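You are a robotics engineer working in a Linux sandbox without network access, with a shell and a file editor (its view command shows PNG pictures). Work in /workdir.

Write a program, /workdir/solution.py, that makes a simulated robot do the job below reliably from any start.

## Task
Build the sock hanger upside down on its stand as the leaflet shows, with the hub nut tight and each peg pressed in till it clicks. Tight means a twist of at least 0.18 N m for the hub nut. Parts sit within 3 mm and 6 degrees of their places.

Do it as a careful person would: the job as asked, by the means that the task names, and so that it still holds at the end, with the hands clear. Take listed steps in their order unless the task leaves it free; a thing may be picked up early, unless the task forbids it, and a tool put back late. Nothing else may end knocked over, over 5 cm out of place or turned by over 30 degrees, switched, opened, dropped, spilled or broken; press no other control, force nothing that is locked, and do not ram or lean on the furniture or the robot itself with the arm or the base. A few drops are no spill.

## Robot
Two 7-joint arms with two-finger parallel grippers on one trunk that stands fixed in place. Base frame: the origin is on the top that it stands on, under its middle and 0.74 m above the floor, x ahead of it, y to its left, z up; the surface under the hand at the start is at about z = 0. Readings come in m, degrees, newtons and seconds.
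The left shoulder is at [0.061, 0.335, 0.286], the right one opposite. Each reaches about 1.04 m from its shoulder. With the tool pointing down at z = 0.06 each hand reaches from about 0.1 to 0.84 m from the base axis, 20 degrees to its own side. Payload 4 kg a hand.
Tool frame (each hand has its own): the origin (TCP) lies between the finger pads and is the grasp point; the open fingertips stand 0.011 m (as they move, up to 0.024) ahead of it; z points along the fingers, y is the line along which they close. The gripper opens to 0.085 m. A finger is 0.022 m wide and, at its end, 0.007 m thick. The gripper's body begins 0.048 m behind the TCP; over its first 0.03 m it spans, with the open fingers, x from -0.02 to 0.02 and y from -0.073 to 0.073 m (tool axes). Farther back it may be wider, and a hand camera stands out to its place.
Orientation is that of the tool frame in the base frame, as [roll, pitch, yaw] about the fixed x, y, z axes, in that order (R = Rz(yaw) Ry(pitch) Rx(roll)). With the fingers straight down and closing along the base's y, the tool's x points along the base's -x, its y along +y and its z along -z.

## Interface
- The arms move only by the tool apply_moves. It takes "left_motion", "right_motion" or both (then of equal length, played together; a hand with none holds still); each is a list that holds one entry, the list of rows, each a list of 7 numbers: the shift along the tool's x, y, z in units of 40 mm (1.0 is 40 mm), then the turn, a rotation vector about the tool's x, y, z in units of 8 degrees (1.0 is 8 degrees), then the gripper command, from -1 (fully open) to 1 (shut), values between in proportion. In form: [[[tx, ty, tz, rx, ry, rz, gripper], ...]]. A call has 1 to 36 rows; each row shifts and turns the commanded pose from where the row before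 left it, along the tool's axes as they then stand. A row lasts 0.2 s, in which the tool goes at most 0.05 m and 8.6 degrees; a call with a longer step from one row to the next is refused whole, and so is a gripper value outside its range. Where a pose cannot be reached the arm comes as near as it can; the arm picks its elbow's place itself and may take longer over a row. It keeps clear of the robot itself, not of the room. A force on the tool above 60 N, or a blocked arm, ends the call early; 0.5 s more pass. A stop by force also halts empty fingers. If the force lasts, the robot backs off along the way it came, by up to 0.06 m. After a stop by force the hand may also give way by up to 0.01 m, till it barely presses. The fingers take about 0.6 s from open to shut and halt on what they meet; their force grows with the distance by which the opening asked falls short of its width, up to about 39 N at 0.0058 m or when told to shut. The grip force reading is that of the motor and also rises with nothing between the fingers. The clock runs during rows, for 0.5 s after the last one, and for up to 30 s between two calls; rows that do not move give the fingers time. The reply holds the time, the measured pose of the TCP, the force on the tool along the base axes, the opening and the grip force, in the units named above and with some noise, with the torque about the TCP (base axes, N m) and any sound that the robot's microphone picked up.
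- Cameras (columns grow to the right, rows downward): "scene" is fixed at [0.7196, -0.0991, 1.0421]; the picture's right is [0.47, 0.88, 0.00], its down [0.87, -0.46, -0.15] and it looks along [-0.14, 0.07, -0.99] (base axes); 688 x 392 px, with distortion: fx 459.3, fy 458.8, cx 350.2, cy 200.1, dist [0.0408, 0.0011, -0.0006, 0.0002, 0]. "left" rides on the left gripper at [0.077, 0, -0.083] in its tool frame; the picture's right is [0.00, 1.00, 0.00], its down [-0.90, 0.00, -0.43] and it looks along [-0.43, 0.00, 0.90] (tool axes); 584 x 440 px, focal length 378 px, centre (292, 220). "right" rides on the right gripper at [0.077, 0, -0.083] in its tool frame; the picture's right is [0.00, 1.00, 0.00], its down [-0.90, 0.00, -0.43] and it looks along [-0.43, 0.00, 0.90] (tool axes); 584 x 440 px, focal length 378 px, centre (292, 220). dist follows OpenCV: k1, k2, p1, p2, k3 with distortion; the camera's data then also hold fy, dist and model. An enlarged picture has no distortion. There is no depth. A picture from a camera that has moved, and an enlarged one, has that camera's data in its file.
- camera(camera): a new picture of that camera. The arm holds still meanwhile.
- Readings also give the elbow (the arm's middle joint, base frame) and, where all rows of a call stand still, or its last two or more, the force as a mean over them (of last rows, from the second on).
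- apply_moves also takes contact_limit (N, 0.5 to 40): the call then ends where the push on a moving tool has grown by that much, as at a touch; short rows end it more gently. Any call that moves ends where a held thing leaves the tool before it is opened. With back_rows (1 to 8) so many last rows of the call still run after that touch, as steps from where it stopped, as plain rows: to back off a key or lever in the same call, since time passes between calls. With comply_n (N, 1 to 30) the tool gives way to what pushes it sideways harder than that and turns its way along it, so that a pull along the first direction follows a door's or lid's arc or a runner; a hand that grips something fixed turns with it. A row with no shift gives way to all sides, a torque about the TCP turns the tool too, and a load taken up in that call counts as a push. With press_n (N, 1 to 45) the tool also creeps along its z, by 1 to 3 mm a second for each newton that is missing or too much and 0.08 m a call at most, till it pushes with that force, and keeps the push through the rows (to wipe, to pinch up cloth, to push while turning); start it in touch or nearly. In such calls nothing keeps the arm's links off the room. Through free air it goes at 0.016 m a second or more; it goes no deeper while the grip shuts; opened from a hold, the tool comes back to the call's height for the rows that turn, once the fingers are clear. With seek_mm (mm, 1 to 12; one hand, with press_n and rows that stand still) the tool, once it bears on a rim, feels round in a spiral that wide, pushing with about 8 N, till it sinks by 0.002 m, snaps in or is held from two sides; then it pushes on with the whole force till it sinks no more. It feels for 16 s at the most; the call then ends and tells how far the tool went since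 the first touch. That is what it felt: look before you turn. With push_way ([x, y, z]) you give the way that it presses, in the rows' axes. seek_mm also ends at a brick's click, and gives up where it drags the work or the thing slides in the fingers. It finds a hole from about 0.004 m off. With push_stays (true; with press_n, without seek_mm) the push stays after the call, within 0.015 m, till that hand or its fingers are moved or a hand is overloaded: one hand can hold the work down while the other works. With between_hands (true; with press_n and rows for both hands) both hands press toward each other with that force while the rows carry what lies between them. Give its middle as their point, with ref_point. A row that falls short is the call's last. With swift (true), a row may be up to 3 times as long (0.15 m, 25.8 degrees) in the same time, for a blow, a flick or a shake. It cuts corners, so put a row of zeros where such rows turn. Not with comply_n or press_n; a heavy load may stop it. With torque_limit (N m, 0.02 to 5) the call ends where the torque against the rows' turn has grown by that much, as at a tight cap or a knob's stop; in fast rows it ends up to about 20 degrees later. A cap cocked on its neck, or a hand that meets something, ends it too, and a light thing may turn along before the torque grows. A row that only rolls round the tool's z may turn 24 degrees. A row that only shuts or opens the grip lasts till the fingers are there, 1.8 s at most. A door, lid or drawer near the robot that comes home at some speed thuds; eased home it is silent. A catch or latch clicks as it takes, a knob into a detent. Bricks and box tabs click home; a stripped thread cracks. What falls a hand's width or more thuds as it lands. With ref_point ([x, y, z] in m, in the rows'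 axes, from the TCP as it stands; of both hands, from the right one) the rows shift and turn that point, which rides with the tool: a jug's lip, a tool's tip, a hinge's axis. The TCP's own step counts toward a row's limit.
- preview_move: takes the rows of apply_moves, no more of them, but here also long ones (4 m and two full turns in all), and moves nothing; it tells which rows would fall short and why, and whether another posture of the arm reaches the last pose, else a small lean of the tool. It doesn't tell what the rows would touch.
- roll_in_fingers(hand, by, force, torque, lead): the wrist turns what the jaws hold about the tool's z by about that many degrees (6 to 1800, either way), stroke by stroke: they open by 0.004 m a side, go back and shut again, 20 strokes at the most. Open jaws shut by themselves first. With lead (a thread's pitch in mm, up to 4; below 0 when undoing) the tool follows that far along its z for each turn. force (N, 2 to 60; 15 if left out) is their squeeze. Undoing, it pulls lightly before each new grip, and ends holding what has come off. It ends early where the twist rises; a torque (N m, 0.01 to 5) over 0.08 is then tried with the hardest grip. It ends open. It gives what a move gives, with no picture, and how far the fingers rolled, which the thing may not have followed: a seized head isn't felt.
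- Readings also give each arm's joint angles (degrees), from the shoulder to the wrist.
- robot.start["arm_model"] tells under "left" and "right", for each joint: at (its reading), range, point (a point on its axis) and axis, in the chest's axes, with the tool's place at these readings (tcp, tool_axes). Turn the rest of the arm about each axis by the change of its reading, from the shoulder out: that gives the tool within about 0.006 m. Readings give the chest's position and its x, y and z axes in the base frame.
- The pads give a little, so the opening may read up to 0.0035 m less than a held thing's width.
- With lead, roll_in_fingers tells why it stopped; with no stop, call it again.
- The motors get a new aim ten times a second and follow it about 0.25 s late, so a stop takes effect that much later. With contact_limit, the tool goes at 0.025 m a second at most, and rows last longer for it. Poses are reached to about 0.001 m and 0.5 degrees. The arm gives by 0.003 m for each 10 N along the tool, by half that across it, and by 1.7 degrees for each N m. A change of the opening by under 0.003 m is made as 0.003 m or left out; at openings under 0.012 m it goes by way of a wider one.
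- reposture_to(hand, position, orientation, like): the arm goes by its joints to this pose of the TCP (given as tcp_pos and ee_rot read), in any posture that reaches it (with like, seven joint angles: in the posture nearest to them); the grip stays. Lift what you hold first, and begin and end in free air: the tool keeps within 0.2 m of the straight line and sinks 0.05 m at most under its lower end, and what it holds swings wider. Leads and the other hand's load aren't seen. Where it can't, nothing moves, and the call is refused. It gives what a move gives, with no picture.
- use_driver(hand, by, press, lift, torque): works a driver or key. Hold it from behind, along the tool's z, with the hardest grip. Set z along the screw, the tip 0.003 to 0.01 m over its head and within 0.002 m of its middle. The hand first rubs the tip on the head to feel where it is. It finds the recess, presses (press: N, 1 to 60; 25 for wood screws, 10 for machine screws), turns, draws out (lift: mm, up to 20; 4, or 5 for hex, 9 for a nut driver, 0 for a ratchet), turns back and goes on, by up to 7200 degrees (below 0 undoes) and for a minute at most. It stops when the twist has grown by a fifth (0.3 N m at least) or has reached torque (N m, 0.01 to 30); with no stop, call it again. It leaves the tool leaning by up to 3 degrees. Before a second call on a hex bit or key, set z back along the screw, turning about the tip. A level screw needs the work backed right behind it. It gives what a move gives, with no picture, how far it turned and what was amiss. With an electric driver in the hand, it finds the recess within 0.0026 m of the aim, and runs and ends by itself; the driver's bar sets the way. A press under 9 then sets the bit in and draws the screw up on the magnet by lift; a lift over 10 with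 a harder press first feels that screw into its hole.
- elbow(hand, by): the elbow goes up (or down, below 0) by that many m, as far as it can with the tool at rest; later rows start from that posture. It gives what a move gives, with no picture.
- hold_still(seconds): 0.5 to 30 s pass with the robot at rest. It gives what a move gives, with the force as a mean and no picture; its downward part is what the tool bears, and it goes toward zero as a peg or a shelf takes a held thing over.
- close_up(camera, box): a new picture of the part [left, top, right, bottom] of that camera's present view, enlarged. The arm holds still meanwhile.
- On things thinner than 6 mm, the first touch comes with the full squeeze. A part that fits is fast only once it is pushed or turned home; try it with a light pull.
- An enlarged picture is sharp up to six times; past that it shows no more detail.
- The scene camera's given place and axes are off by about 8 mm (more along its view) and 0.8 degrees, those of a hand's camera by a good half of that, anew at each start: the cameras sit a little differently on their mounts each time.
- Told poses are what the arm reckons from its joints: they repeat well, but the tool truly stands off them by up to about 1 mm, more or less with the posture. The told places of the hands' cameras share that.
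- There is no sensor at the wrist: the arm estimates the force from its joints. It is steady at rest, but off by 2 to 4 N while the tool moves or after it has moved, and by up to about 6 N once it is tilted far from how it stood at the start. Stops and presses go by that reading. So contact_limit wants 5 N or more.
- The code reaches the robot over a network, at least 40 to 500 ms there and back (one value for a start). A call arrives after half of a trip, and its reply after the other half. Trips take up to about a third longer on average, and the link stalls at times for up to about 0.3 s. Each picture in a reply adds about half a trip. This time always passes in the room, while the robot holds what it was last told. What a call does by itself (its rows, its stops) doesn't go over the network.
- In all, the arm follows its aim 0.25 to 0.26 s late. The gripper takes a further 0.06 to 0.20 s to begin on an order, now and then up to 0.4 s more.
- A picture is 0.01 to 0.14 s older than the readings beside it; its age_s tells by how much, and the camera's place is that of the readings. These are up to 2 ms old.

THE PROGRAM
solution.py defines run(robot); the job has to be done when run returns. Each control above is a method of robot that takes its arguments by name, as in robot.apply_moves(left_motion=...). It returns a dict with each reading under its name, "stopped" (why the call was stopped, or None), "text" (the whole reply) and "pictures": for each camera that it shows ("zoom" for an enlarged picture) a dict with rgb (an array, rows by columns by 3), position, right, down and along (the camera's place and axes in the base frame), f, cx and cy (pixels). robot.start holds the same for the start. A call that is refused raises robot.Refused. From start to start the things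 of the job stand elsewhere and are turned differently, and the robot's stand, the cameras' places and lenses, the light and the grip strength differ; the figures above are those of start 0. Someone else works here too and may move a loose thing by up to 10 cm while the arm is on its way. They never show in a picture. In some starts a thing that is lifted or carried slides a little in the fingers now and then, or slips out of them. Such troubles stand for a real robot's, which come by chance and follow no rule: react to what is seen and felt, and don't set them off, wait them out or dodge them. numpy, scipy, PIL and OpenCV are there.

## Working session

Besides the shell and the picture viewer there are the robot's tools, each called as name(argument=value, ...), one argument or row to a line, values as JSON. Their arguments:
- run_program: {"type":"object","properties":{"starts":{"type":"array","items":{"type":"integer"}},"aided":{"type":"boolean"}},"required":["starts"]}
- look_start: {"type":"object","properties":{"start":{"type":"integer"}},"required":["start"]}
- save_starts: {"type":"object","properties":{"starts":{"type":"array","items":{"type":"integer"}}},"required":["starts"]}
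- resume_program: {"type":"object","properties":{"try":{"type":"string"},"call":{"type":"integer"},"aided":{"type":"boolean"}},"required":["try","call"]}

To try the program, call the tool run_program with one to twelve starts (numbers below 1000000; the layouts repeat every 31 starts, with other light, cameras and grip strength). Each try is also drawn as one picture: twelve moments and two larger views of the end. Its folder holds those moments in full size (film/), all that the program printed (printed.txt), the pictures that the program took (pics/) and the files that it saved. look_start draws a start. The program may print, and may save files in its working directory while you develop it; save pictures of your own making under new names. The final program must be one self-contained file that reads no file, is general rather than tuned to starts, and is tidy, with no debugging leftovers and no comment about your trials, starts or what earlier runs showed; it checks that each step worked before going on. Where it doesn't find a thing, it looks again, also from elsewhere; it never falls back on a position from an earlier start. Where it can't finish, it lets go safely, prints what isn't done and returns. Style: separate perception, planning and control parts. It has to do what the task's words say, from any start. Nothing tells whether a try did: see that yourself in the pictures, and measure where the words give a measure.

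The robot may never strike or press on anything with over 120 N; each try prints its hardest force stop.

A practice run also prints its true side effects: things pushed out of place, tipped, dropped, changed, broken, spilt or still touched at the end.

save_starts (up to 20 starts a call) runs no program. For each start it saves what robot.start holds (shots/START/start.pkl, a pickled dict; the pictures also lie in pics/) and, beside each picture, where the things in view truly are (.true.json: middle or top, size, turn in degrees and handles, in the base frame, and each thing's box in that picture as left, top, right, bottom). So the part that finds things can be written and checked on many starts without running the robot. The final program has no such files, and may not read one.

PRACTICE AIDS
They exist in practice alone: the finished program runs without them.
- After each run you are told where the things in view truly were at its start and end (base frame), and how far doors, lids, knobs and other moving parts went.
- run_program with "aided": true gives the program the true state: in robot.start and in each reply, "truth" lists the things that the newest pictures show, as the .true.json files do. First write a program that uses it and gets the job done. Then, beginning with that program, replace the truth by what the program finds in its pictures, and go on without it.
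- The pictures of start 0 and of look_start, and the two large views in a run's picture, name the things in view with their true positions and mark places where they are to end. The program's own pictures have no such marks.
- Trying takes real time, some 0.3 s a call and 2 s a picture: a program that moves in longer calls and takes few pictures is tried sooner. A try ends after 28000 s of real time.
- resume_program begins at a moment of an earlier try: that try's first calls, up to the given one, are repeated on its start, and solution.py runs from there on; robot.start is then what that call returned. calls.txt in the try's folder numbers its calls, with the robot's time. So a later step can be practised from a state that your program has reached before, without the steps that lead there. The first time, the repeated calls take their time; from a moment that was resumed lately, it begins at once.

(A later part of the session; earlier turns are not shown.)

run_program(
  starts=[31,56,59,60,53],
)

```text
start 31: the program ran to its end; ended at 1077 s after 531 calls; force stops 0; side effects: none; picture: runs/027_start31/film.png
truly, at the start (base frame, m): hanger arm middle [0.545, -0.253, 0.018], turned 148.0 degrees; hanger arm middle [0.696, -0.295, 0.006], turned 90.0 degrees; hanger arm middle [0.518, -0.334, 0.018], turned 3.0 degrees; hanger arm middle [0.393, -0.223, 0.018], turned 177.0 degrees; swivel peg middle [0.36, 0.069, 0.019], turned -81.0 degrees; swivel peg middle [0.66, -0.051, 0.019], turned 19.0 degrees; swivel peg middle [0.645, 0.133, 0.019], turned -51.0 degrees; swivel peg middle [0.432, -0.066, 0.019], turned 123.0 degrees; swivel peg middle [0.529, -0.036, 0.019], turned 40.0 degrees; swivel peg middle [0.519, 0.234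, 0.019], turned 173.0 degrees; swivel peg middle [0.555, 0.194, 0.019], turned -135.0 degrees; swivel peg middle [0.371, 0.168, 0.019], turned 178.0 degrees; hub nut middle [0.658, -0.16, 0.023], turned -112.0 degrees; sock hanger leaflet middle [0.176, -0.018, 0.133], turned 91.0 degrees; hanger hub middle [0.505, -0.11, 0.055], turned 135.0 degrees; hanger work board middle [0.505, -0.11, 0.038], turned 90.0 degrees
truly, at the end (base frame, m): hanger arm middle [0.555, -0.16, 0.082], turned -44.0 degrees; hanger arm middle [0.454, -0.06, 0.082], turned 136.0 degrees; hanger arm middle [0.455, -0.161, 0.082], turned -134.0 degrees; hanger arm middle [0.555, -0.059, 0.082], turned 46.0 degrees; swivel peg middle [0.457, -0.159, 0.113], turned -134.0 degrees; swivel peg middle [0.587, -0.026, 0.113], turned -134.0 degrees; swivel peg middle [0.553, -0.062, 0.113], turned -134.0 degrees; swivel peg middle [0.589, -0.193, 0.113], turned -45.0 degrees; swivel peg middle [0.458, -0.063, 0.113], turned 136.0 degrees; swivel peg middle [0.422, -0.195, 0.113], turned -135.0 degrees; swivel peg middle [0.553, -0.158, 0.113], turned 135.0 degrees; swivel peg middle [0.421, -0.028, 0.113], turned -44.0 degrees; hub nut middle [0.504, -0.11, 0.098], turned -179.0 degrees; hanger hub middle [0.504, -0.11, 0.055], turned 135.0 degrees
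[32 79s] Trying again: the red peg had to be drawn clear first.
[99 215s] Fitted arm 1 of 4.
[117 245s] Fitted arm 2 of 4.
[135 270s] Fitted arm 3 of 4.
[154 306s] Fitted arm 4 of 4.
[199 385s] Trying again: no loose hub nut lies where one was expected.
[203 395s] Trying again: no loose hub nut lies where one was expected.
[226 479s] Fitted hub nut 1 of 1.
[244 600s] The hub nut is tight.
[293 687s] Fitted yellow peg 1 of 4.
[325 749s] Fitted yellow peg 2 of 4.
[355 792s] Fitted yellow peg 3 of 4.
[385 838s] Fitted yellow peg 4 of 4.
[417 885s] Fitted red peg 1 of 4.
[446 930s] Fitted red peg 2 of 4.
[478 999s] Fitted red peg 3 of 4.
[509 1044s] Fitted red peg 4 of 4.
[531 1077s] The sock hanger is built.
calls 531, t 1077, cpu 153

start 56: the program ran to its end; ended at 1348 s after 640 calls; force stops 0; side effects: none; picture: runs/027_start56/film.png
truly, at the start (base frame, m): hanger arm middle [0.475, -0.069, 0.018], turned 101.0 degrees; hanger arm middle [0.528, -0.218, 0.018], turned 24.0 degrees; hanger arm middle [0.705, -0.13, 0.006], turned 93.0 degrees; hanger arm middle [0.392, -0.018, 0.018], turned -78.0 degrees; swivel peg middle [0.298, 0.237, 0.007], turned 122.0 degrees; swivel peg middle [0.657, 0.195, 0.019], turned 120.0 degrees; swivel peg middle [0.574, 0.202, 0.019], turned -179.0 degrees; swivel peg middle [0.576, 0.24, 0.019], turned -5.0 degrees; swivel peg middle [0.413, 0.115, 0.019], turned 33.0 degrees; swivel peg middle [0.307, 0.348, 0.007], turned -149.0 degrees; swivel peg middle [0.583, 0.399, 0.019], turned -39.0 degrees; swivel peg middle [0.383, 0.376, 0.019], turned -14.0 degrees; hub nut middle [0.675, 0.299, 0.021], turned -57.0 degrees; hanger hub middle [0.505, 0.09, 0.055], turned 135.0 degrees; sock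 hanger leaflet middle [0.188, -0.028, 0.133], turned 98.0 degrees; hanger work board middle [0.505, 0.09, 0.038], turned 90.0 degrees
truly, at the end (base frame, m): hanger arm middle [0.455, 0.038, 0.082], turned -133.0 degrees; hanger arm middle [0.555, 0.04, 0.082], turned -44.0 degrees; hanger arm middle [0.554, 0.141, 0.082], turned 46.0 degrees; hanger arm middle [0.453, 0.139, 0.082], turned 136.0 degrees; swivel peg middle [0.553, 0.042, 0.113], turned 136.0 degrees; swivel peg middle [0.42, 0.171, 0.113], turned 137.0 degrees; swivel peg middle [0.458, 0.041, 0.113], turned 46.0 degrees; swivel peg middle [0.423, 0.004, 0.113], turned -134.0 degrees; swivel peg middle [0.552, 0.138, 0.113], turned -133.0 degrees; swivel peg middle [0.587, 0.174, 0.113], turned -134.0 degrees; swivel peg middle [0.456, 0.137, 0.113], turned 137.0 degrees; swivel peg middle [0.588, 0.008, 0.113], turned -45.0 degrees; hub nut middle [0.504, 0.09, 0.098], turned -137.0 degrees; hanger hub middle [0.504, 0.09, 0.055], turned 136.0 degrees
[40 78s] Trying again: no loose yellow peg lies where one was expected.
[69 165s] Trying again: no loose yellow peg lies where one was expected.
[94 259s] Trying again: no loose yellow peg lies where one was expected.
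[138 367s] Fitted arm 1 of 4.
[157 397s] Fitted arm 2 of 4.
[178 430s] Fitted arm 3 of 4.
[190 448s] Trying again: the arm needs another grip.
[211 474s] Fitted arm 4 of 4.
[266 562s] Trying again: no loose hub nut lies where one was expected.
[277 582s] Trying again: the hub nut needs another grip.
[303 669s] Fitted hub nut 1 of 1.
[321 809s] The hub nut is tight.
[383 934s] Fitted yellow peg 1 of 4.
[414 979s] Fitted yellow peg 2 of 4.
[445 1034s] Fitted yellow peg 3 of 4.
[477 1084s] Fitted yellow peg 4 of 4.
[487 1104s] Trying again: the red peg had to be drawn clear first.
[519 1156s] Fitted red peg 1 of 4.
[550 1201s] Fitted red peg 2 of 4.
[591 1264s] Fitted red peg 3 of 4.
[627 1324s] Fitted red peg 4 of 4.
[640 1348s] The sock hanger is built.
calls 640, t 1348, cpu 282

start 59: the program ran to its end; ended at 1217 s after 574 calls; force stops 0; side effects: none; picture: runs/027_start59/film.png
truly, at the start (base frame, m): hanger arm middle [0.696, -0.132, 0.006], turned 92.0 degrees; hanger arm middle [0.533, -0.125, 0.018], turned -6.0 degrees; hanger arm middle [0.482, -0.304, 0.018], turned -69.0 degrees; hanger arm middle [0.385, -0.24, 0.018], turned -47.0 degrees; swivel peg middle [0.397, -0.075, 0.019], turned 37.0 degrees; swivel peg middle [0.428, -0.014, 0.019], turned 96.0 degrees; swivel peg middle [0.548, 0.319, 0.019], turned 47.0 degrees; swivel peg middle [0.648, 0.171, 0.019], turned -36.0 degrees; swivel peg middle [0.425, 0.208, 0.019], turned 5.0 degrees; swivel peg middle [0.413, 0.304, 0.019], turned 104.0 degrees; swivel peg middle [0.524, 0.109, 0.019], turned -175.0 degrees; swivel peg middle [0.497, 0.313, 0.019], turned -83.0 degrees; hub nut middle [0.656, 0.065, 0.023], turned 153.0 degrees; hanger hub middle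 [0.505, -0.01, 0.055], turned 135.0 degrees; hanger work board middle [0.505, -0.01, 0.038], turned 90.0 degrees; sock hanger leaflet middle [0.171, -0.031, 0.133], turned 86.0 degrees
truly, at the end (base frame, m): hanger arm middle [0.556, 0.041, 0.082], turned 45.0 degrees; hanger arm middle [0.456, 0.042, 0.082], turned 134.0 degrees; hanger arm middle [0.456, -0.061, 0.082], turned -134.0 degrees; hanger arm middle [0.557, -0.059, 0.082], turned -44.0 degrees; swivel peg middle [0.459, 0.039, 0.113], turned 134.0 degrees; swivel peg middle [0.424, -0.094, 0.113], turned -136.0 degrees; swivel peg middle [0.459, -0.058, 0.113], turned -134.0 degrees; swivel peg middle [0.59, 0.075, 0.113], turned 45.0 degrees; swivel peg middle [0.555, -0.057, 0.113], turned 137.0 degrees; swivel peg middle [0.591, -0.092, 0.113], turned 136.0 degrees; swivel peg middle [0.554, 0.039, 0.113], turned -134.0 degrees; swivel peg middle [0.424, 0.075, 0.113], turned 135.0 degrees; hub nut middle [0.506, -0.01, 0.098], turned 90.0 degrees
[74 184s] Trying again: the arm has moved.
[96 228s] Fitted arm 1 of 4.
[115 256s] Fitted arm 2 of 4.
[137 301s] Fitted arm 3 of 4.
[160 346s] Fitted arm 4 of 4.
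[228 506s] Fitted hub nut 1 of 1.
[245 630s] The hub nut is tight.
[298 732s] Fitted yellow peg 1 of 4.
[331 798s] Fitted yellow peg 2 of 4.
[362 855s] Fitted yellow peg 3 of 4.
[394 911s] Fitted yellow peg 4 of 4.
[427 964s] Fitted red peg 1 of 4.
[458 1014s] Fitted red peg 2 of 4.
[488 1065s] Fitted red peg 3 of 4.
[513 1106s] Trying again: the red peg slipped out of the left hand.
[517 1110s] Trying again: no loose red peg lies where one was expected.
[552 1181s] Fitted red peg 4 of 4.
[574 1217s] The sock hanger is built.
calls 574, t 1217, cpu 148

start 60: the program ran to its end; ended at 986 s after 511 calls; force stops 0; side effects: none; picture: runs/027_start60/film.png
truly, at the start (base frame, m): hanger arm middle [0.683, -0.264, 0.01], turned -87.0 degrees; hanger arm middle [0.535, -0.251, 0.018], turned -86.0 degrees; hanger arm middle [0.39, -0.189, 0.018], turned -130.0 degrees; hanger arm middle [0.367, -0.344, 0.018], turned 128.0 degrees; swivel peg middle [0.661, 0.019, 0.019], turned 96.0 degrees; swivel peg middle [0.545, 0.044, 0.019], turned -164.0 degrees; swivel peg middle [0.577, 0.26, 0.008], turned 80.0 degrees; swivel peg middle [0.362, 0.071, 0.019], turned -88.0 degrees; swivel peg middle [0.627, 0.028, 0.019], turned 145.0 degrees; swivel peg middle [0.442, 0.195, 0.019], turned 29.0 degrees; swivel peg middle [0.504, 0.099, 0.019], turned -177.0 degrees; swivel peg middle [0.519, 0.178, 0.019], turned 138.0 degrees; hub nut middle [0.606, -0.327, 0.023], turned -135.0 degrees; hanger hub middle [0.505, -0.11, 0.055], turned 135.0 degrees; sock hanger leaflet middle [0.215, -0.032, 0.133], turned 86.0 degrees; hanger work board middle [0.505, -0.11, 0.038], turned 90.0 degrees
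truly, at the end (base frame, m): hanger arm middle [0.556, -0.159, 0.082], turned -44.0 degrees; hanger arm middle [0.454, -0.059, 0.082], turned 135.0 degrees; hanger arm middle [0.455, -0.161, 0.082], turned -135.0 degrees; hanger arm middle [0.555, -0.059, 0.082], turned 46.0 degrees; swivel peg middle [0.552, -0.061, 0.113], turned -133.0 degrees; swivel peg middle [0.59, -0.192, 0.113], turned 135.0 degrees; swivel peg middle [0.457, -0.158, 0.113], turned 45.0 degrees; swivel peg middle [0.421, -0.027, 0.113], turned 135.0 degrees; swivel peg middle [0.457, -0.061, 0.113], turned 135.0 degrees; swivel peg middle [0.588, -0.026, 0.113], turned -134.0 degrees; swivel peg middle [0.554, -0.157, 0.113], turned 134.0 degrees; swivel peg middle [0.423, -0.194, 0.113], turned 45.0 degrees; hub nut middle [0.505, -0.109, 0.098], turned -167.0 degrees; hanger hub middle [0.505, -0.109, 0.055], turned 135.0 degrees
[76 140s] Fitted arm 1 of 4.
[95 172s] Fitted arm 2 of 4.
[115 207s] Trying again: the arm stood on edge.
[138 245s] Fitted arm 3 of 4.
[155 269s] Fitted arm 4 of 4.
[178 344s] Fitted hub nut 1 of 1.
[208 494s] The hub nut is tight.
[244 557s] Trying again: the yellow peg needs another grip.
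[276 616s] Fitted yellow peg 1 of 4.
[307 661s] Fitted yellow peg 2 of 4.
[338 706s] Fitted yellow peg 3 of 4.
[344 716s] Trying again: the yellow peg has moved.
[377 768s] Fitted yellow peg 4 of 4.
[408 824s] Fitted red peg 1 of 4.
[438 872s] Fitted red peg 2 of 4.
[467 921s] Fitted red peg 3 of 4.
[498 964s] Fitted red peg 4 of 4.
[511 986s] The sock hanger is built.
calls 511, t 986, cpu 116

start 53: the program ran to its end; ended at 1098 s after 490 calls; force stops 0; side effects: none; picture: runs/027_start53/film.png
truly, at the start (base frame, m): hanger arm middle [0.499, -0.251, 0.018], turned 91.0 degrees; hanger arm middle [0.68, -0.172, 0.014], turned -79.0 degrees; hanger arm middle [0.46, -0.219, 0.018], turned 90.0 degrees; hanger arm middle [0.376, -0.267, 0.018], turned -9.0 degrees; swivel peg middle [0.635, 0.028, 0.019], turned -93.0 degrees; swivel peg middle [0.414, 0.125, 0.019], turned -81.0 degrees; swivel peg middle [0.558, 0.303, 0.019], turned 132.0 degrees; swivel peg middle [0.665, 0.096, 0.019], turned 41.0 degrees; swivel peg middle [0.614, 0.309, 0.019], turned 60.0 degrees; swivel peg middle [0.508, 0.316, 0.019], turned 169.0 degrees; swivel peg middle [0.572, 0.114, 0.019], turned 149.0 degrees; swivel peg middle [0.405, 0.268, 0.019], turned 3.0 degrees; hub nut middle [0.486, 0.108, 0.023], turned 73.0 degrees; hanger hub middle [0.505, -0.01, 0.055], turned 135.0 degrees; sock hanger leaflet middle [0.192, -0.05, 0.133], turned 91.0 degrees; hanger work board middle [0.505, -0.01, 0.038], turned 90.0 degrees
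truly, at the end (base frame, m): hanger arm middle [0.455, 0.042, 0.082], turned 134.0 degrees; hanger arm middle [0.555, -0.06, 0.082], turned -45.0 degrees; hanger arm middle [0.454, -0.06, 0.082], turned -135.0 degrees; hanger arm middle [0.556, 0.04, 0.082], turned 45.0 degrees; swivel peg middle [0.458, -0.057, 0.113], turned 45.0 degrees; swivel peg middle [0.589, 0.073, 0.113], turned -136.0 degrees; swivel peg middle [0.553, -0.057, 0.113], turned 135.0 degrees; swivel peg middle [0.423, 0.075, 0.113], turned 135.0 degrees; swivel peg middle [0.553, 0.038, 0.113], turned 45.0 degrees; swivel peg middle [0.588, -0.093, 0.113], turned 136.0 degrees; swivel peg middle [0.458, 0.04, 0.113], turned 135.0 degrees; swivel peg middle [0.422, -0.093, 0.113], turned -135.0 degrees; hub nut middle [0.505, -0.01, 0.098], turned -49.0 degrees
[60 145s] Fitted arm 1 of 4.
[79 175s] Fitted arm 2 of 4.
[89 198s] Trying again: the arm slipped out of the left hand.
[102 232s] Trying again: the arm needs another grip.
[124 263s] Fitted arm 3 of 4.
[144 305s] Fitted arm 4 of 4.
[165 393s] Fitted hub nut 1 of 1.
[183 519s] The hub nut is tight.
[242 634s] Fitted yellow peg 1 of 4.
[276 692s] Fitted yellow peg 2 of 4.
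[305 765s] Fitted yellow peg 3 of 4.
[336 822s] Fitted yellow peg 4 of 4.
[371 887s] Fitted red peg 1 of 4.
[402 942s] Fitted red peg 2 of 4.
[431 995s] Fitted red peg 3 of 4.
[437 1007s] Trying again: the red peg has moved.
[471 1065s] Fitted red peg 4 of 4.
[490 1098s] The sock hanger is built.
calls 490, t 1098, cpu 163
```

View /workdir/runs/027_start31/film.png

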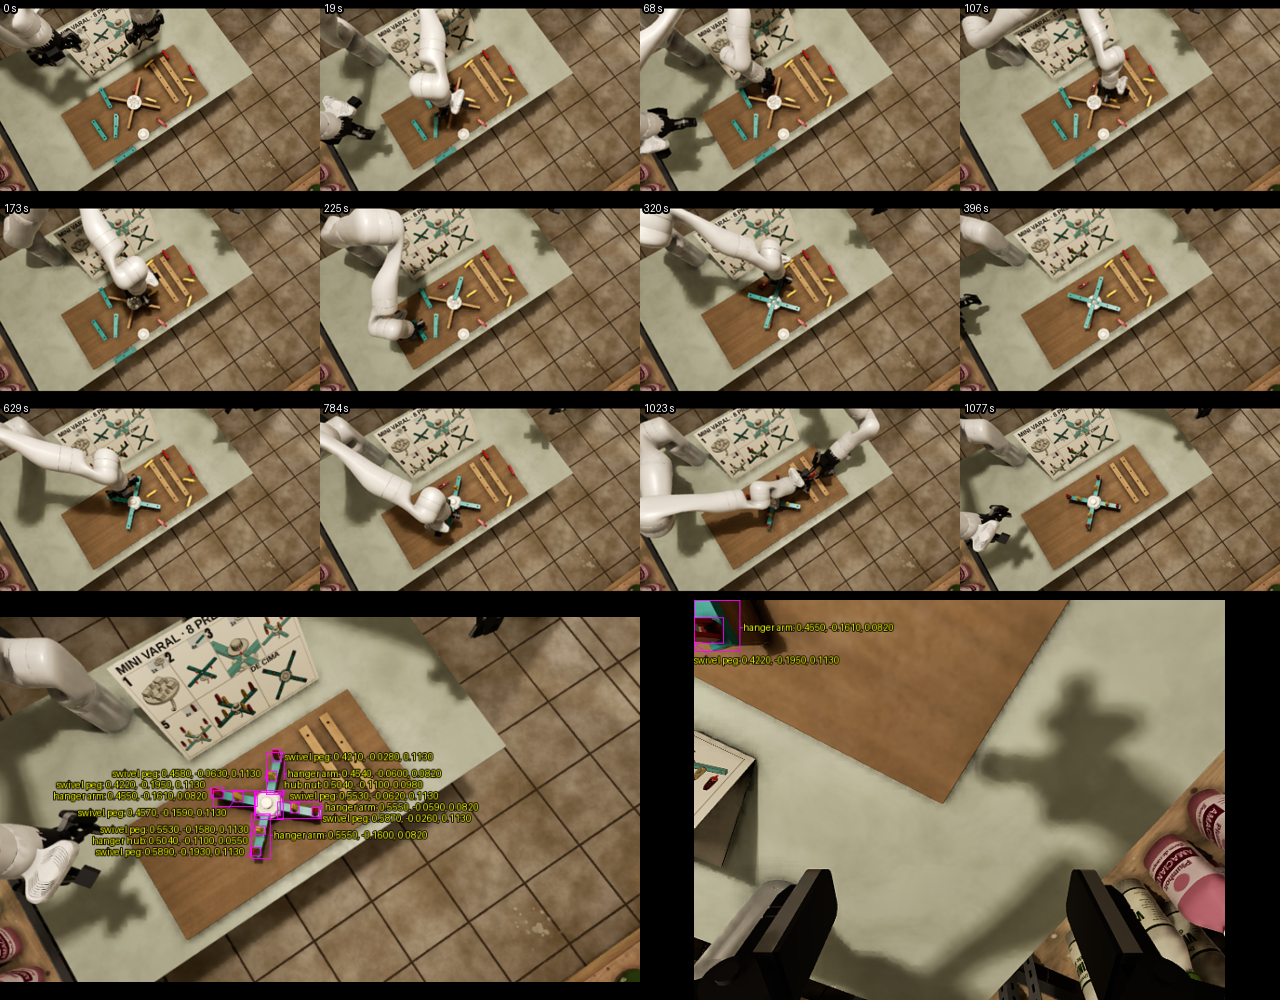

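```bash
cd /workdir; ls runs/027_start31 runs/027_start31/film; sed -n 1,239p src/e_control.py
```

```text
runs/027_start31:
calls.pkl
calls.txt
film
film.png
pics
printed.txt
solution.py
states.pkl
trace.txt

runs/027_start31/film:
00_0s.png
01_19s.png
02_68s.png
03_107s.png
04_173s.png
05_225s.png
06_320s.png
07_396s.png
08_629s.png
09_784s.png
10_1023s.png
11_1077s.png


# =============================================================================
# Control
# =============================================================================

class Mishap(Exception):
    """A step went wrong in a way that another attempt may mend."""


class Lost(Mishap):
    """The hanger may no longer be where it was thought to be."""


class UpsideDown(Exception):
    """A peg sinks home without a click: its arm, whose faces look alike, lies the wrong way up."""

    def __init__(self, index):
        super().__init__(f"arm {index + 1} lies upside down")
        self.index = index


class Unfinished(Exception):
    """The job cannot be finished."""


class Link:
    """The robot's controls and its newest readings."""

    def __init__(self, robot):
        self.robot, self.readings, self.sounds = robot, dict(robot.start), ""

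    def call(self, control, **arguments):
        try:
            reply = getattr(self.robot, control)(**arguments)
        except self.robot.Refused as refusal:
            raise Mishap(f"{control} was refused: {refusal}") from refusal
        self.readings.update(reply)
        self.sounds += str(reply.get("heard") or "")
        return reply

    def heard_click(self):
        """Whether something has clicked home since this was last asked."""
        sounds, self.sounds = self.sounds, ""
        return "snap" in sounds or "click" in sounds


class Hand:
    """One arm with its gripper and camera.

    aim: the pose that it was last told to take.
    correction: how the camera sits on its mount.
    offset: what must be added to the places that this arm reckons, to agree with the other arm.
    """

    ROW_SHIFT, ROW_TURN, MOST_ROWS = 40 * MM, 8.0, 36
    GIVE = 0.55 * MM  # for each newton
    REST_POSTURE = (0, 12, 0, 82, 0, 86, 0)

    def __init__(self, link, side):
        self.link, self.side = link, side
        self.reach = Reach(link.robot.start, side)
        self.lens = View(link.robot.start["pictures"][side])
        self.correction, self.offset = SAME, np.zeros(3)
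        self.aim, self.opening, self.load = self.tool, self.gap, None

    def reading(self, name):
        return self.link.readings[f"{self.side}_{name}"]

    @property
    def tool(self):
        axes = Rotation.from_euler("xyz", self.reading("ee_rot"), degrees=True).as_matrix()
        return pose(self.reading("tcp_pos") + self.offset, axes)

    @property
    def gap(self):
        return min(self.reading("finger_gap"), FULL_OPENING)

    @property
    def joints(self):
        return self.reading("joint angles")

    @property
    def roll(self):
        return self.joints[6]

    def easiest(self, tools):
        """Of several tool poses, the one that this arm takes most easily."""
        return min(tools, key=lambda tool: self.reach.effort(tool, self.roll))

    def held(self):
        return Part(self.load.kind, self.tool @ self.load.in_hand)

    def body(self):
        """The gripper and its load, in the tool's frame."""
        if self.load:
            return Solid.union([gripper(self.load.width), self.load.kind.solid.at(self.load.in_hand)])
        return Solid.union([gripper(self.gap), gripper(self.opening)])

    # ----- Pictures -----

    def view_of(self, picture):
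        return View({**picture, "position": picture["position"] + self.offset}, self.correction, self.gap)

    def view(self):
        return self.view_of(self.link.call("camera", camera=self.side)["pictures"][self.side])

    def zoom(self, points, margin=12 * MM):
        """An enlarged picture that holds the points."""
        local = apply(inverse(self.tool @ CAMERA_ON_TOOL @ self.correction), np.reshape(points, (-1, 3)))
        pixels, size = self.lens.pixels(local), np.array(self.lens.tones.shape[1::-1])
        spans = np.ptp(pixels, axis=0) + 2 * margin * self.lens.focal / max(local[:, 2].min(), 0.05)
        half = size / 2 * np.clip((spans / size).max(), 1 / 5, 1)
        middle = np.clip((pixels.min(axis=0) + pixels.max(axis=0)) / 2, half, size - half)
        frame_box = [int(value) for value in (*(middle - half), *(middle + half))]
        return self.view_of(self.link.call("close_up", camera=self.side, box=frame_box)["pictures"]["zoom"])

    # ----- Motion -----

    def play(self, poses, **options):
        """Runs the tool through the poses, one row each. Returns why it stopped early, or None."""
        scale = [self.ROW_SHIFT] * 3 + [self.ROW_TURN] * 3
        rows = [[*(untwist(inverse(before) @ after) / scale).tolist(), float(1 - 2 * self.opening / FULL_OPENING)]
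                for before, after in zip([self.aim] + poses, poses)]
        for first in range(0, len(rows), self.MOST_ROWS):
            last = min(first + self.MOST_ROWS, len(rows))
            stopped = self.link.call("apply_moves", **{f"{self.side}_motion": [rows[first:last]]}, **options)["stopped"]
            self.aim = self.tool if stopped else poses[last - 1]
            if self.load and self.gap < 3 * MM:
                raise Mishap(f"the {self.load.kind.name} slipped out of the {self.side} hand")
            if stopped:
                return stopped
        return None

    def is_at(self, goal, most_shift=2.5 * MM, most_turn=1.5):
        return distance(self.tool, goal) < most_shift and angle(self.tool, goal) < most_turn

    def slide(self, goal, exact=False):
        """A short straight move through free air. A hand that meets something goes back."""
        start = self.aim
        for _ in range(3 if exact else 2):
            self.play(glide(self.aim, goal) + [goal])
            if self.is_at(goal, 0.6 * MM, 0.8) if exact else self.is_at(goal):
                return
            if not self.is_at(goal, 1.5 * MM) and np.linalg.norm(self.reading("ft_force")) > 10:
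                self.play(glide(self.aim, start) + [start])
                raise Lost(f"the {self.side} hand was held up")
            self.aim = self.tool
        if not self.is_at(goal, 5 * MM, 3):
            raise Mishap(f"the {self.side} hand cannot get to its place")

    def travel(self, goal, obstacles, opening=None):
        """A move on a planned route. An arm with a flipped shoulder or wrist, or one that falls short, unwinds."""
        if opening is not None:
            if abs(opening - self.gap) > 3 * MM and obstacles.gap(gripper(opening).at(self.aim)) < 4 * MM:
                self.slide(self.aim @ shift(z=-50 * MM))
            self.opening = opening
        for attempt in range(4):
            if attempt == 2 or self.joints[1] < -10 or self.joints[5] < 0:
                self.unwind(obstacles)
            self.play(plan_route(self.aim, goal, self.body(), obstacles, self.reach, self.roll))
            if self.is_at(goal):
                return
            self.aim = self.tool
        raise Mishap(f"the {self.side} hand cannot get to its place")

    def unwind(self, obstacles):
        """Rises, eases the wrist's joints toward their usual angles, then takes the usual posture."""
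        reach = self.reach
        off_the_stop = -60 * np.sign(self.roll) * reach.roll_sense * (abs(self.roll) > 150)
        top = at_height(self.aim, HIGH) @ turn("z", off_the_stop)
        self.play(plan_route(self.aim, top, self.body(), obstacles, reach, 0.0))
        for _ in range(16):
            way = np.subtract(self.REST_POSTURE, self.joints) * (0, 0, 0, 0, 1, 1, 1)
            if np.abs(way).max() < 45:
                break
            self.aim = self.tool
            step = inverse(reach.tool_at(self.joints)) @ reach.tool_at(self.joints + way.clip(-25, 25))
            self.play(glide(self.aim, pose(top[:3, 3], (self.aim @ step)[:3, :3])))
        rest = reach.tool_at(self.REST_POSTURE)
        with suppress(Mishap):
            self.link.call("reposture_to", hand=self.side, position=rest[:3, 3].tolist(), like=list(self.REST_POSTURE),
                           orientation=Rotation.from_matrix(rest[:3, :3]).as_euler("xyz", degrees=True).tolist())
        self.aim = self.tool

    def feel(self, goal, near_enough=2 * MM):
        """Goes toward goal until it touches something. Returns how far it stayed short."""
        way = unit(goal[:3, 3] - self.aim[:3, 3])
        for limit in (6, 7):
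            stopped = self.play(glide(self.aim, goal) + [goal], contact_limit=limit)
            short = float((goal - self.tool)[:3, 3] @ way)
            if not stopped or short < near_enough:
                break
        return short

    def press(self, force, way):
        """Pushes along a direction, then eases off. Returns whether something was heard to click home."""
        unloaded = np.array(self.reading("ft_force"))
        self.play([self.aim] * 8, press_n=force, push_way=(way @ self.aim[:3, :3]).tolist())
        for _ in range(3):
            push = float((unloaded - self.reading("ft_force")) @ way)
            if push < 3:
                break
            self.aim = self.tool
            self.play(glide(self.aim, pose(-way * push * self.GIVE) @ self.aim))
        self.aim = self.tool
        return self.link.heard_click()

    def wipe(self, pull, force):
        """Bears down on what it touches and draws it along."""
        rows = [self.aim] * 7 + glide(self.aim, pose(pull) @ self.aim, step=5 * MM)
        self.play(rows, press_n=force, push_way=(-UP @ self.aim[:3, :3]).tolist())
        self.aim = self.tool

    def turn_against(self, degrees, torque):
        """Turns about the tool's axis until the twist has grown by torque. Returns whether it did."""
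        return bool(self.play(glide(self.aim, self.aim @ turn("z", degrees), most_turn=2), torque_limit=torque))

    # ----- Fingers -----

    def screw(self, degrees, torque):
        """Rolls the nut along its thread, stroke by stroke. Returns why it stopped early, or an empty text."""
        reply = self.link.call("roll_in_fingers", hand=self.side, by=degrees, torque=torque,
                               lead=float(np.copysign(THREAD_PITCH_MM, degrees)))
        self.aim, self.opening = self.tool, self.gap
        return reply["stopped"] or ""

    def set_opening(self, opening):
        self.opening = float(np.clip(opening, 0, FULL_OPENING))
        self.play([self.aim])

    def shut_on(self, width):
        """Shuts the jaws. Returns whether something of about that width is between them."""
        self.set_opening(0)
        return abs(self.gap - width) < 4.5 * MM + 0.1 * width

    def release(self):
        self.load = None
        self.set_opening(self.gap + RELEASE)
```

```bash
cd /workdir; cat src/a_geometry.py src/b_models.py
```

```text
"""Build the sock hanger on its stand: four arms, the hub nut, four yellow and four red pegs.

Arms are laid on the hub pins and the nut is screwed down by one hand. Each peg is picked up
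by one hand and passed to the other, which holds it end on and presses it in.

Parts of this file: geometry, models, perception, planning, control and the job itself.
Poses are 4 x 4 matrices; lengths are in m unless marked as mm; angles are in degrees.
"""
import itertools
from collections import deque
from contextlib import suppress
from dataclasses import dataclass, field
from functools import lru_cache

import cv2
import numpy as np
from scipy.ndimage import gaussian_filter1d
from scipy.optimize import least_squares
from scipy.spatial import ConvexHull
from scipy.spatial.transform import Rotation

# =============================================================================
# Geometry
# =============================================================================

MM = 0.001
UP = np.array([0.0, 0.0, 1.0])
SAME = np.eye(4)


def unit(v):
    v = np.asarray(v, float)
    return v / np.maximum(np.linalg.norm(v, axis=-1, keepdims=True), 1e-12)


def pose(position=(0, 0, 0), axes=None):
    result = np.eye(4)
    result[:3, 3] = position
    if axes is not None:
        result[:3, :3] = axes
    return result


def shift(x=0.0, y=0.0, z=0.0):
    return pose((x, y, z))


def turn(axis, degrees):
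    """Rotation about the x, y or z axis."""
    result = np.eye(4)
    i, j = {"x": (1, 2), "y": (2, 0), "z": (0, 1)}[axis]
    cos, sin = np.cos(np.radians(degrees)), np.sin(np.radians(degrees))
    result[[i, i, j, j], [i, j, i, j]] = cos, -sin, sin, cos
    return result


def twist(six):
    """Pose from a shift and a rotation vector in degrees."""
    return pose(six[:3], Rotation.from_rotvec(six[3:6], degrees=True).as_matrix())


def untwist(a):
    return np.concatenate([a[:3, 3], Rotation.from_matrix(a[:3, :3]).as_rotvec(degrees=True)])


def frame(position, z, x):
    """Pose with the given z axis and an x axis as near as can be to x."""
    z = unit(z)
    x = unit(np.asarray(x, float) - z * np.dot(x, z))
    return pose(position, np.column_stack([x, np.cross(z, x), z]))


def inverse(a):
    return np.linalg.inv(a)


def apply(a, points):
    return np.asarray(points, float) @ a[:3, :3].T + a[:3, 3]


def heading(degrees):
    return np.array([np.cos(np.radians(degrees)), np.sin(np.radians(degrees)), 0.0])


def yaw_of(v):
    return float(np.degrees(np.arctan2(v[1], v[0])))


def wrap(degrees, period=360.0):
    return (degrees + period / 2) % period - period / 2


def flat_pose(position, yaw):
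    return pose(position) @ turn("z", yaw)


def tool_down(position, yaw):
    return frame(position, -UP, heading(yaw))


def distance(a, b):
    return float(np.linalg.norm(a[:3, 3] - b[:3, 3]))


def spacing_on_plan(a, b):
    return float(np.linalg.norm(a[:2, 3] - b[:2, 3]))


def angle(a, b):
    """Degrees between the orientations of two poses."""
    return float(np.degrees(np.arccos(np.clip(((a[:3, :3] * b[:3, :3]).sum() - 1) / 2, -1, 1))))


def angle_between(u, v):
    return float(np.degrees(np.arccos(np.clip(unit(u) @ unit(v), -1, 1))))


def ramp(values, low, high):
    return np.clip((values - low) / (high - low), 0, 1)


def box(x0, x1, y0, y1, z0, z1):
    """Corners of a box given in mm."""
    return np.array(list(itertools.product((x0, x1), (y0, y1), (z0, z1))), float) * MM


def lathe(*profile, x=0.0, y=0.0, sides=24):
    """Corners of a convex round body about an upright axis, from (radius, z) pairs in mm."""
    t = np.linspace(0, 2 * np.pi, sides, endpoint=False)
    return np.vstack([np.column_stack([x + r * np.cos(t), y + r * np.sin(t), np.full(sides, z)])
                      for r, z in profile]) * MM


def prism(half_width, *outline):
    """Corners of a body that extends along x, from (y, z) pairs in mm."""
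    return np.array([(x, y, z) for x in (-half_width, half_width) for y, z in outline]) * MM


def fourfold(corners):
    return [apply(turn("z", 90 * k), corners) for k in range(4)]


def padded(tables):
    """Stacks tables of unequal length by repeating their rows."""
    length = max(len(table) for table in tables)
    return np.array([np.resize(table, (length, table.shape[1])) for table in tables])


class Solid:
    """A set of convex bodies, kept as corners and face planes."""

    def __init__(self, corners, planes=None):
        if planes is None:
            planes = [np.unique(ConvexHull(body).equations.round(7), axis=0) for body in corners]
        self.corners = corners if isinstance(corners, np.ndarray) else padded(corners)
        self.planes = planes if isinstance(planes, np.ndarray) else padded(planes)

    @staticmethod
    def union(solids):
        return Solid([body for s in solids for body in s.corners], [body for s in solids for body in s.planes])

    def some(self, which):
        return Solid(self.corners[which], self.planes[which])

    def ranges(self, points):
        """For each body and point, a lower bound of their distance."""
        return (self.planes[..., :3] @ np.reshape(points, (-1, 3)).T + self.planes[..., 3:]).max(axis=1)

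    def near(self, point, radius):
        return self.some(self.ranges(point)[:, 0] < radius)

    def at(self, place):
        normals = self.planes[..., :3] @ place[:3, :3].T
        offsets = self.planes[..., 3] - normals @ place[:3, 3]
        return Solid(apply(place, self.corners), np.dstack([normals, offsets]))

    def beyond(self, other):
        """For each pair of bodies, how far the other's lies outside the best face of this one's."""
        heights = self.planes[..., :3].reshape(-1, 3) @ other.corners.reshape(-1, 3).T
        heights = heights.reshape(self.planes.shape[:2] + other.corners.shape[:2]).min(axis=3)
        return (heights + self.planes[..., 3:]).max(axis=1)

    def gap(self, other):
        """A lower bound of the distance between two solids; below 0 where they overlap."""
        if not len(self.corners):
            return np.inf
        return float(np.maximum(self.beyond(other), other.beyond(self).T).min())

    def hides(self, points, eye):
        """Which of the points lie behind or inside one of the bodies, as seen from eye."""
        normals = self.planes[..., :3]
        height = normals @ points.T + self.planes[..., 3:] + 0.1 * MM
        slope = normals @ (eye - points).T
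        reach = -height / np.where(np.abs(slope) < 1e-12, 1e-12, slope)
        enter = np.where(slope < 0, reach, 0.0).max(axis=1)
        leave = np.where(slope >= 0, reach, 1.0).min(axis=1)
        return (np.maximum(enter, 0) < np.minimum(leave, 1)).any(axis=0)


class Shape:
    """The edges of convex bodies and of bores in them (x, y, z, radius in mm, and facing)."""

    def __init__(self, bodies, bores=(), spacing=1.0 * MM, outline_only=False):
        self.solid, self.spacing, self.outline_only, edges = Solid(bodies), spacing, outline_only, []
        for corners in bodies:
            hull = ConvexHull(corners)
            normals = hull.equations[:, :3]
            for i, others in enumerate(hull.neighbors):
                for k, j in enumerate(others):
                    if j > i and normals[i] @ normals[j] < 0.9999:
                        a, b = corners[np.delete(hull.simplices[i], k)]
                        edges.append((a, b, normals[i], normals[j]))
        for x, y, z, radius, facing in bores:
            rim = lathe((radius, z), x=x, y=y, sides=16)
            edges += [(a, b, facing * UP, -facing * UP) for a, b in zip(rim, np.roll(rim, 1, axis=0))]
        self.starts, self.ends, self.normals_a, self.normals_b = np.transpose(edges, (1, 0, 2))
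        along_edges = [np.linspace(a, b, int(np.linalg.norm(b - a) / (4 * MM)) + 2) for a, b, *_ in edges]
        self.points = np.unique(np.vstack(along_edges).round(5), axis=0)

    def gap(self, place, other):
        """Its distance, at a place, from a solid; closer to the truth than Solid.gap where edges cross."""
        return float(min(other.ranges(apply(place, self.points)).min(initial=np.inf),
                         self.solid.ranges(apply(inverse(place), other.corners)).min(initial=np.inf)))

    def visible_edges(self, eye):
        """Points and directions along the outlines and sharp edges that show from eye."""
        ways = unit(eye - (self.starts + self.ends) / 2)
        cos_a, cos_b = (self.normals_a * ways).sum(1), (self.normals_b * ways).sum(1)
        smooth = ((self.normals_a * self.normals_b).sum(1) > 0.9) | self.outline_only
        shown = np.flatnonzero(np.where(smooth, cos_a * cos_b < 0, np.maximum(cos_a, cos_b) > 0.25))
        spans = self.ends[shown] - self.starts[shown]
        counts = np.ceil(np.linalg.norm(spans, axis=1) / self.spacing).astype(int)
        which = np.repeat(np.arange(len(shown)), counts)
        share = (np.arange(len(which)) - (np.cumsum(counts) - counts)[which] + 0.5) / counts[which]
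        points = self.starts[shown][which] + spans[which] * share[:, None]
        seen = ~self.solid.hides(points, eye)
        return points[seen], unit(spans)[which][seen]


# =============================================================================
# Models of the kit, of what stands around it and of the gripper (tables in mm)
# =============================================================================

# The board's origin is on the table under the hub; its x runs toward the two peg rails.
BOARD_TOP, STAND_TOP = 12 * MM, 76 * MM
ON_BOARD, ON_HANGER = 19 * MM, 90 * MM  # about where the middle of a loose part lies
SLAB = box(-350, 350, -165, 165, 0, 12)
RAILS = [box(x - 13, x + 13, -111, 134, 12, 23.5) for x in (185.3, 250.3)]
WALLS = [apply(turn("z", 45), wall) for wall in fourfold(box(36.3, 130, -6, 6, 12, 76))]
BOARD = Shape([SLAB] + RAILS + WALLS, spacing=5 * MM)
GROUND = Solid([box(-2000, 2000, -2000, 2000, -50, 0)]
               + [np.vstack([body, body - 50 * MM * UP]) for body in [SLAB] + RAILS])
WALLS_ONLY = Solid(WALLS + [lathe((12, 12), (12, 68), sides=8)])
STAND = Solid(WALLS + [lathe((radius, low), (radius, high), sides=8)
                       for radius, low, high in ((12, 12, 68), (38, 68, 87), (4.5, 76, 95.5))])
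HUB_ON_BOARD = shift(z=STAND_TOP) @ turn("z", 45)
HUB_PLAY = 4.9  # how far the hub can turn in its stand, either way

# The hub's origin is the middle of its disc's top; its x runs through a pin.
HUB_BED = Solid([lathe((36, -4.5), (36, 0), sides=48)] + fourfold(box(10.7, 23.8, 10.7, 23.8, 0, 9.2)))
HUB = Shape([*HUB_BED.corners, lathe((4, 0), (4, 18.5), (3, 19.5), sides=12)]
            + fourfold(lathe((3, 0), (3, 10), (2, 11), x=21, sides=12)), spacing=1.5 * MM)

# The leaflet's origin is the middle of its lower edge; it leans back along its y.
SHEET_ON_LEAFLET = shift(z=4 * MM) @ turn("x", 60)
SHEET = apply(SHEET_ON_LEAFLET, box(-210, 210, 0, 300, -1, 0))
EASEL = Solid([np.vstack([SHEET, box(-210, 210, 0, 193, 0, 1)])])
PRINTED_STROKES = np.array([(77, 113, 175, 15), (175, 113, 77, 15), (-90, 43, 45, 75), (-55, 120, 7, 23),
                            (-93, 178, -7, 205), (-72, 218, -32, 165), (-201, 8, 201, 8), (-201, 140, 201, 140),
                            (-201, 8, -201, 271), (-100, 8, -100, 271), (201, 8, 201, 271)]) * MM

# An arm's x runs outward, from its pin hole to its middle and outer peg holes.
PIN_HOLE, MIDDLE_HOLE, OUTER_HOLE = -50.7, -3.6, 46.4
ARM_BODY = box(-60.5, 60.5, -10, 10, -6, 6)
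ARM_ON_HUB = shift(x=(21 - PIN_HOLE) * MM, z=6 * MM)

# The nut's origin is the middle of its underside.
NUT_ON_HUB, NUT_ON_STUD = shift(z=12 * MM), shift(z=19 * MM)
THREAD_PITCH_MM = 1.25

# A peg's z runs from its jaws to its stem; its flat flanks face along y.
PEG_HALF_LENGTH, PEG_COLLAR, PEG_STEM = 33.5 * MM, 24.4 * MM, 9.1 * MM
PEG_WEDGE = 15 * MM  # across its sloping faces
FLANK_GAP = 13.3 * MM  # jaws that hold a peg by its flanks stand no wider
PEG_BODY = np.array([(sx * half, sy * 6.05, z) for half, z in ((3.1, -33.5), (5.75, -22.9), (8, 21.4))
                     for sx in (-1, 1) for sy in (-1, 1)]) * MM
PEG_BODIES = [PEG_BODY, lathe((8.25, 21.4), (8.25, 24.4)), lathe((2.9, 24.4), (2.9, 32.7), (2.1, 33.5), sides=16)]
STANDING_PEG = Shape(PEG_BODIES[:2], outline_only=True)


@dataclass(frozen=True, eq=False)
class Kind:
    """A kind of part.

    footprint: length and width of its patch of colour from above.
    lies: its resting poses in a level frame at that patch's middle, x along its length.
    grips: tool poses in its own frame with which it can be fitted, the best first.
    width: its width between the jaws in such a grip.
    leeway: how far (m, degrees) a hold may be from such a grip.
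    """

    name: str
    count: int
    shape: Shape
    solid: Solid
    footprint: tuple
    lies: tuple
    grips: tuple
    width: float
    leeway: tuple


def peg_kind(name):
    return Kind(name, 4, Shape(PEG_BODIES),
                Solid([PEG_BODY, lathe((8.4, 21.4), (8.4, 24.4), sides=8), box(-2.9, 2.9, -2.9, 2.9, 24.4, 33.5)]),
                footprint=(61 * MM, 13 * MM),
                lies=tuple(turn("z", end) @ turn("y", 87) @ turn("z", roll) @ shift(z=2 * MM)
                           for end in (0, 180) for roll in (0, 90)),
                grips=tuple(shift(z=depth * MM) @ turn("z", flip)
                            for depth in (-33.5, -27, -37.5, -41.5, -20, -8) for flip in (0, 180)),
                width=12.1 * MM, leeway=(12 * MM, 20))


ARM = Kind("arm", 4, Shape([ARM_BODY], [(x, 0, 6, 3.55, 1) for x in (PIN_HOLE, MIDDLE_HOLE, OUTER_HOLE)]),
           Solid([ARM_BODY]), footprint=(121 * MM, 20 * MM), lies=(SAME, turn("z", 180), turn("x", 90)),
           grips=tuple(tool_down((x * MM, 0, 20.5 * MM), 180) for x in (0, 12, -8)),
           width=20 * MM, leeway=(10 * MM, 18))
NUT = Kind("hub nut", 1,
           Shape([lathe((29, 0), (29, 2.2), sides=48), lathe((14, 2.2), (14, 19), (12, 21), sides=32)]),
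           Solid([lathe((30, 0), (30, 2.2), sides=8), lathe((14.5, 2.2), (14.5, 21), sides=8)]),
           footprint=(58 * MM, 58 * MM), lies=(shift(z=-6 * MM), turn("x", 180) @ shift(z=-13 * MM)),
           grips=tuple(tool_down((0, 0, 28.5 * MM), yaw) for yaw in range(0, 360, 45)),
           width=28 * MM, leeway=(2 * MM, 4))
YELLOW_PEG, RED_PEG = peg_kind("yellow peg"), peg_kind("red peg")
KINDS = (ARM, NUT, YELLOW_PEG, RED_PEG)
PEG_HOLES = {YELLOW_PEG: MIDDLE_HOLE * MM, RED_PEG: OUTER_HOLE * MM}


@dataclass(eq=False)
class Part:
    kind: Kind
    pose: np.ndarray
    score: float = 1.0

    def solid(self):
        return self.kind.solid.at(self.pose)

    def lies_high(self):
        """Whether it lies on top of the stand or the hanger."""
        return self.pose[2, 3] > STAND_TOP - 20 * MM

    def is_on_edge(self):
        return self.kind is ARM and abs(self.pose[2, 2]) < 0.5

    def level_frame(self):
        """A level frame at the part's middle, x along its length."""
        place = self.pose @ inverse(self.kind.lies[0])
        return flat_pose(place[:3, 3], yaw_of(place[:3, 0]))


@dataclass(eq=False)
class Load:
    """A part between the jaws: its pose in the tool's frame and the width at which it is held."""

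    kind: Kind
    in_hand: np.ndarray
    width: float


def arm_seat(hub, index):
    return hub @ turn("z", 90 * index) @ ARM_ON_HUB


def peg_seat(arm, kind):
    return arm @ shift(x=PEG_HOLES[kind], z=6 * MM + PEG_COLLAR) @ turn("x", 180)


def seat_on(hub, kind, index):
    """Where a part belongs in the finished hanger."""
    if kind is NUT:
        return hub @ NUT_ON_HUB
    return arm_seat(hub, index) if kind is ARM else peg_seat(arm_seat(hub, index), kind)


HANGER = Solid.union([kind.solid.at(seat_on(SAME, kind, index)) for kind in KINDS for index in range(kind.count)])
CROSS = Shape([apply(arm_seat(SAME, index), ARM_BODY) for index in range(4)], spacing=2 * MM)

TRUNK = Solid([lathe((75, 0), (75, 500), sides=8)])
FULL_OPENING = 85 * MM
CAMERA_ON_TOOL = pose((0.077, 0, -0.083), np.column_stack([(0, 1, 0), (-0.9027, 0, -0.4303), (-0.4303, 0, 0.9027)]))
FINGERS = slice(10)


def fingertip(opening):
    """How far the fingertips stand ahead of the TCP."""
    return float(np.sqrt((57.5 * MM) ** 2 - (opening / 2 - 5.5 * MM) ** 2)) - 32.8 * MM


def gripper(opening):
    return gripper_for_mm(round(opening / MM))


@lru_cache(maxsize=None)
def gripper_for_mm(opening):
    """The fingers with their links, then the gripper's body, the wrist and the camera."""
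    y, z = opening / 2, fingertip(opening * MM) / MM
    crank = np.radians(33.8) - np.arcsin((y - 5) / 57.1)
    knee_y, knee_z = 30.6 + 31.8 * np.cos(crank), -83.4 + 31.8 * np.sin(crank)
    one_side = [prism(11, (y, z), (y + 7, z), (y + 7, z - 38), (y, z - 38)),
                prism(10, (y + 7, z - 5.5), (y + 11, z - 5.5), (y + 14, z - 9), (y + 14, z - 38), (y + 7, z - 38)),
                prism(13.5, (y + 2, z - 38), (y + 14, z - 36), (y + 30, z - 46), (y + 32, z - 56), (y + 2, z - 50)),
                prism(13.5, (y + 20, z - 50), (y + 32, z - 49), (knee_y + 8, knee_z), (knee_y, knee_z - 8),
                      (knee_y - 8, knee_z)),
                prism(19.5, (y + 2, z - 40), (y + 13, z - 42), (19, -78), (7, -78))]
    return Solid([body * [1, side, 1] for body in one_side for side in (1, -1)]
                 + [box(-20, 20, -37, 37, -98, -48), box(-14, 14, -62, 62, -92, -72),
                    lathe((43, -140), (43, -94), sides=8), box(-56, -30, -21, 21, -121, -81),
                    lathe((60, -360), (46, -140), sides=8), box(35, 86, -47, 47, -165, -140),
                    box(40, 98, -25, 25, -120, -78)])
```

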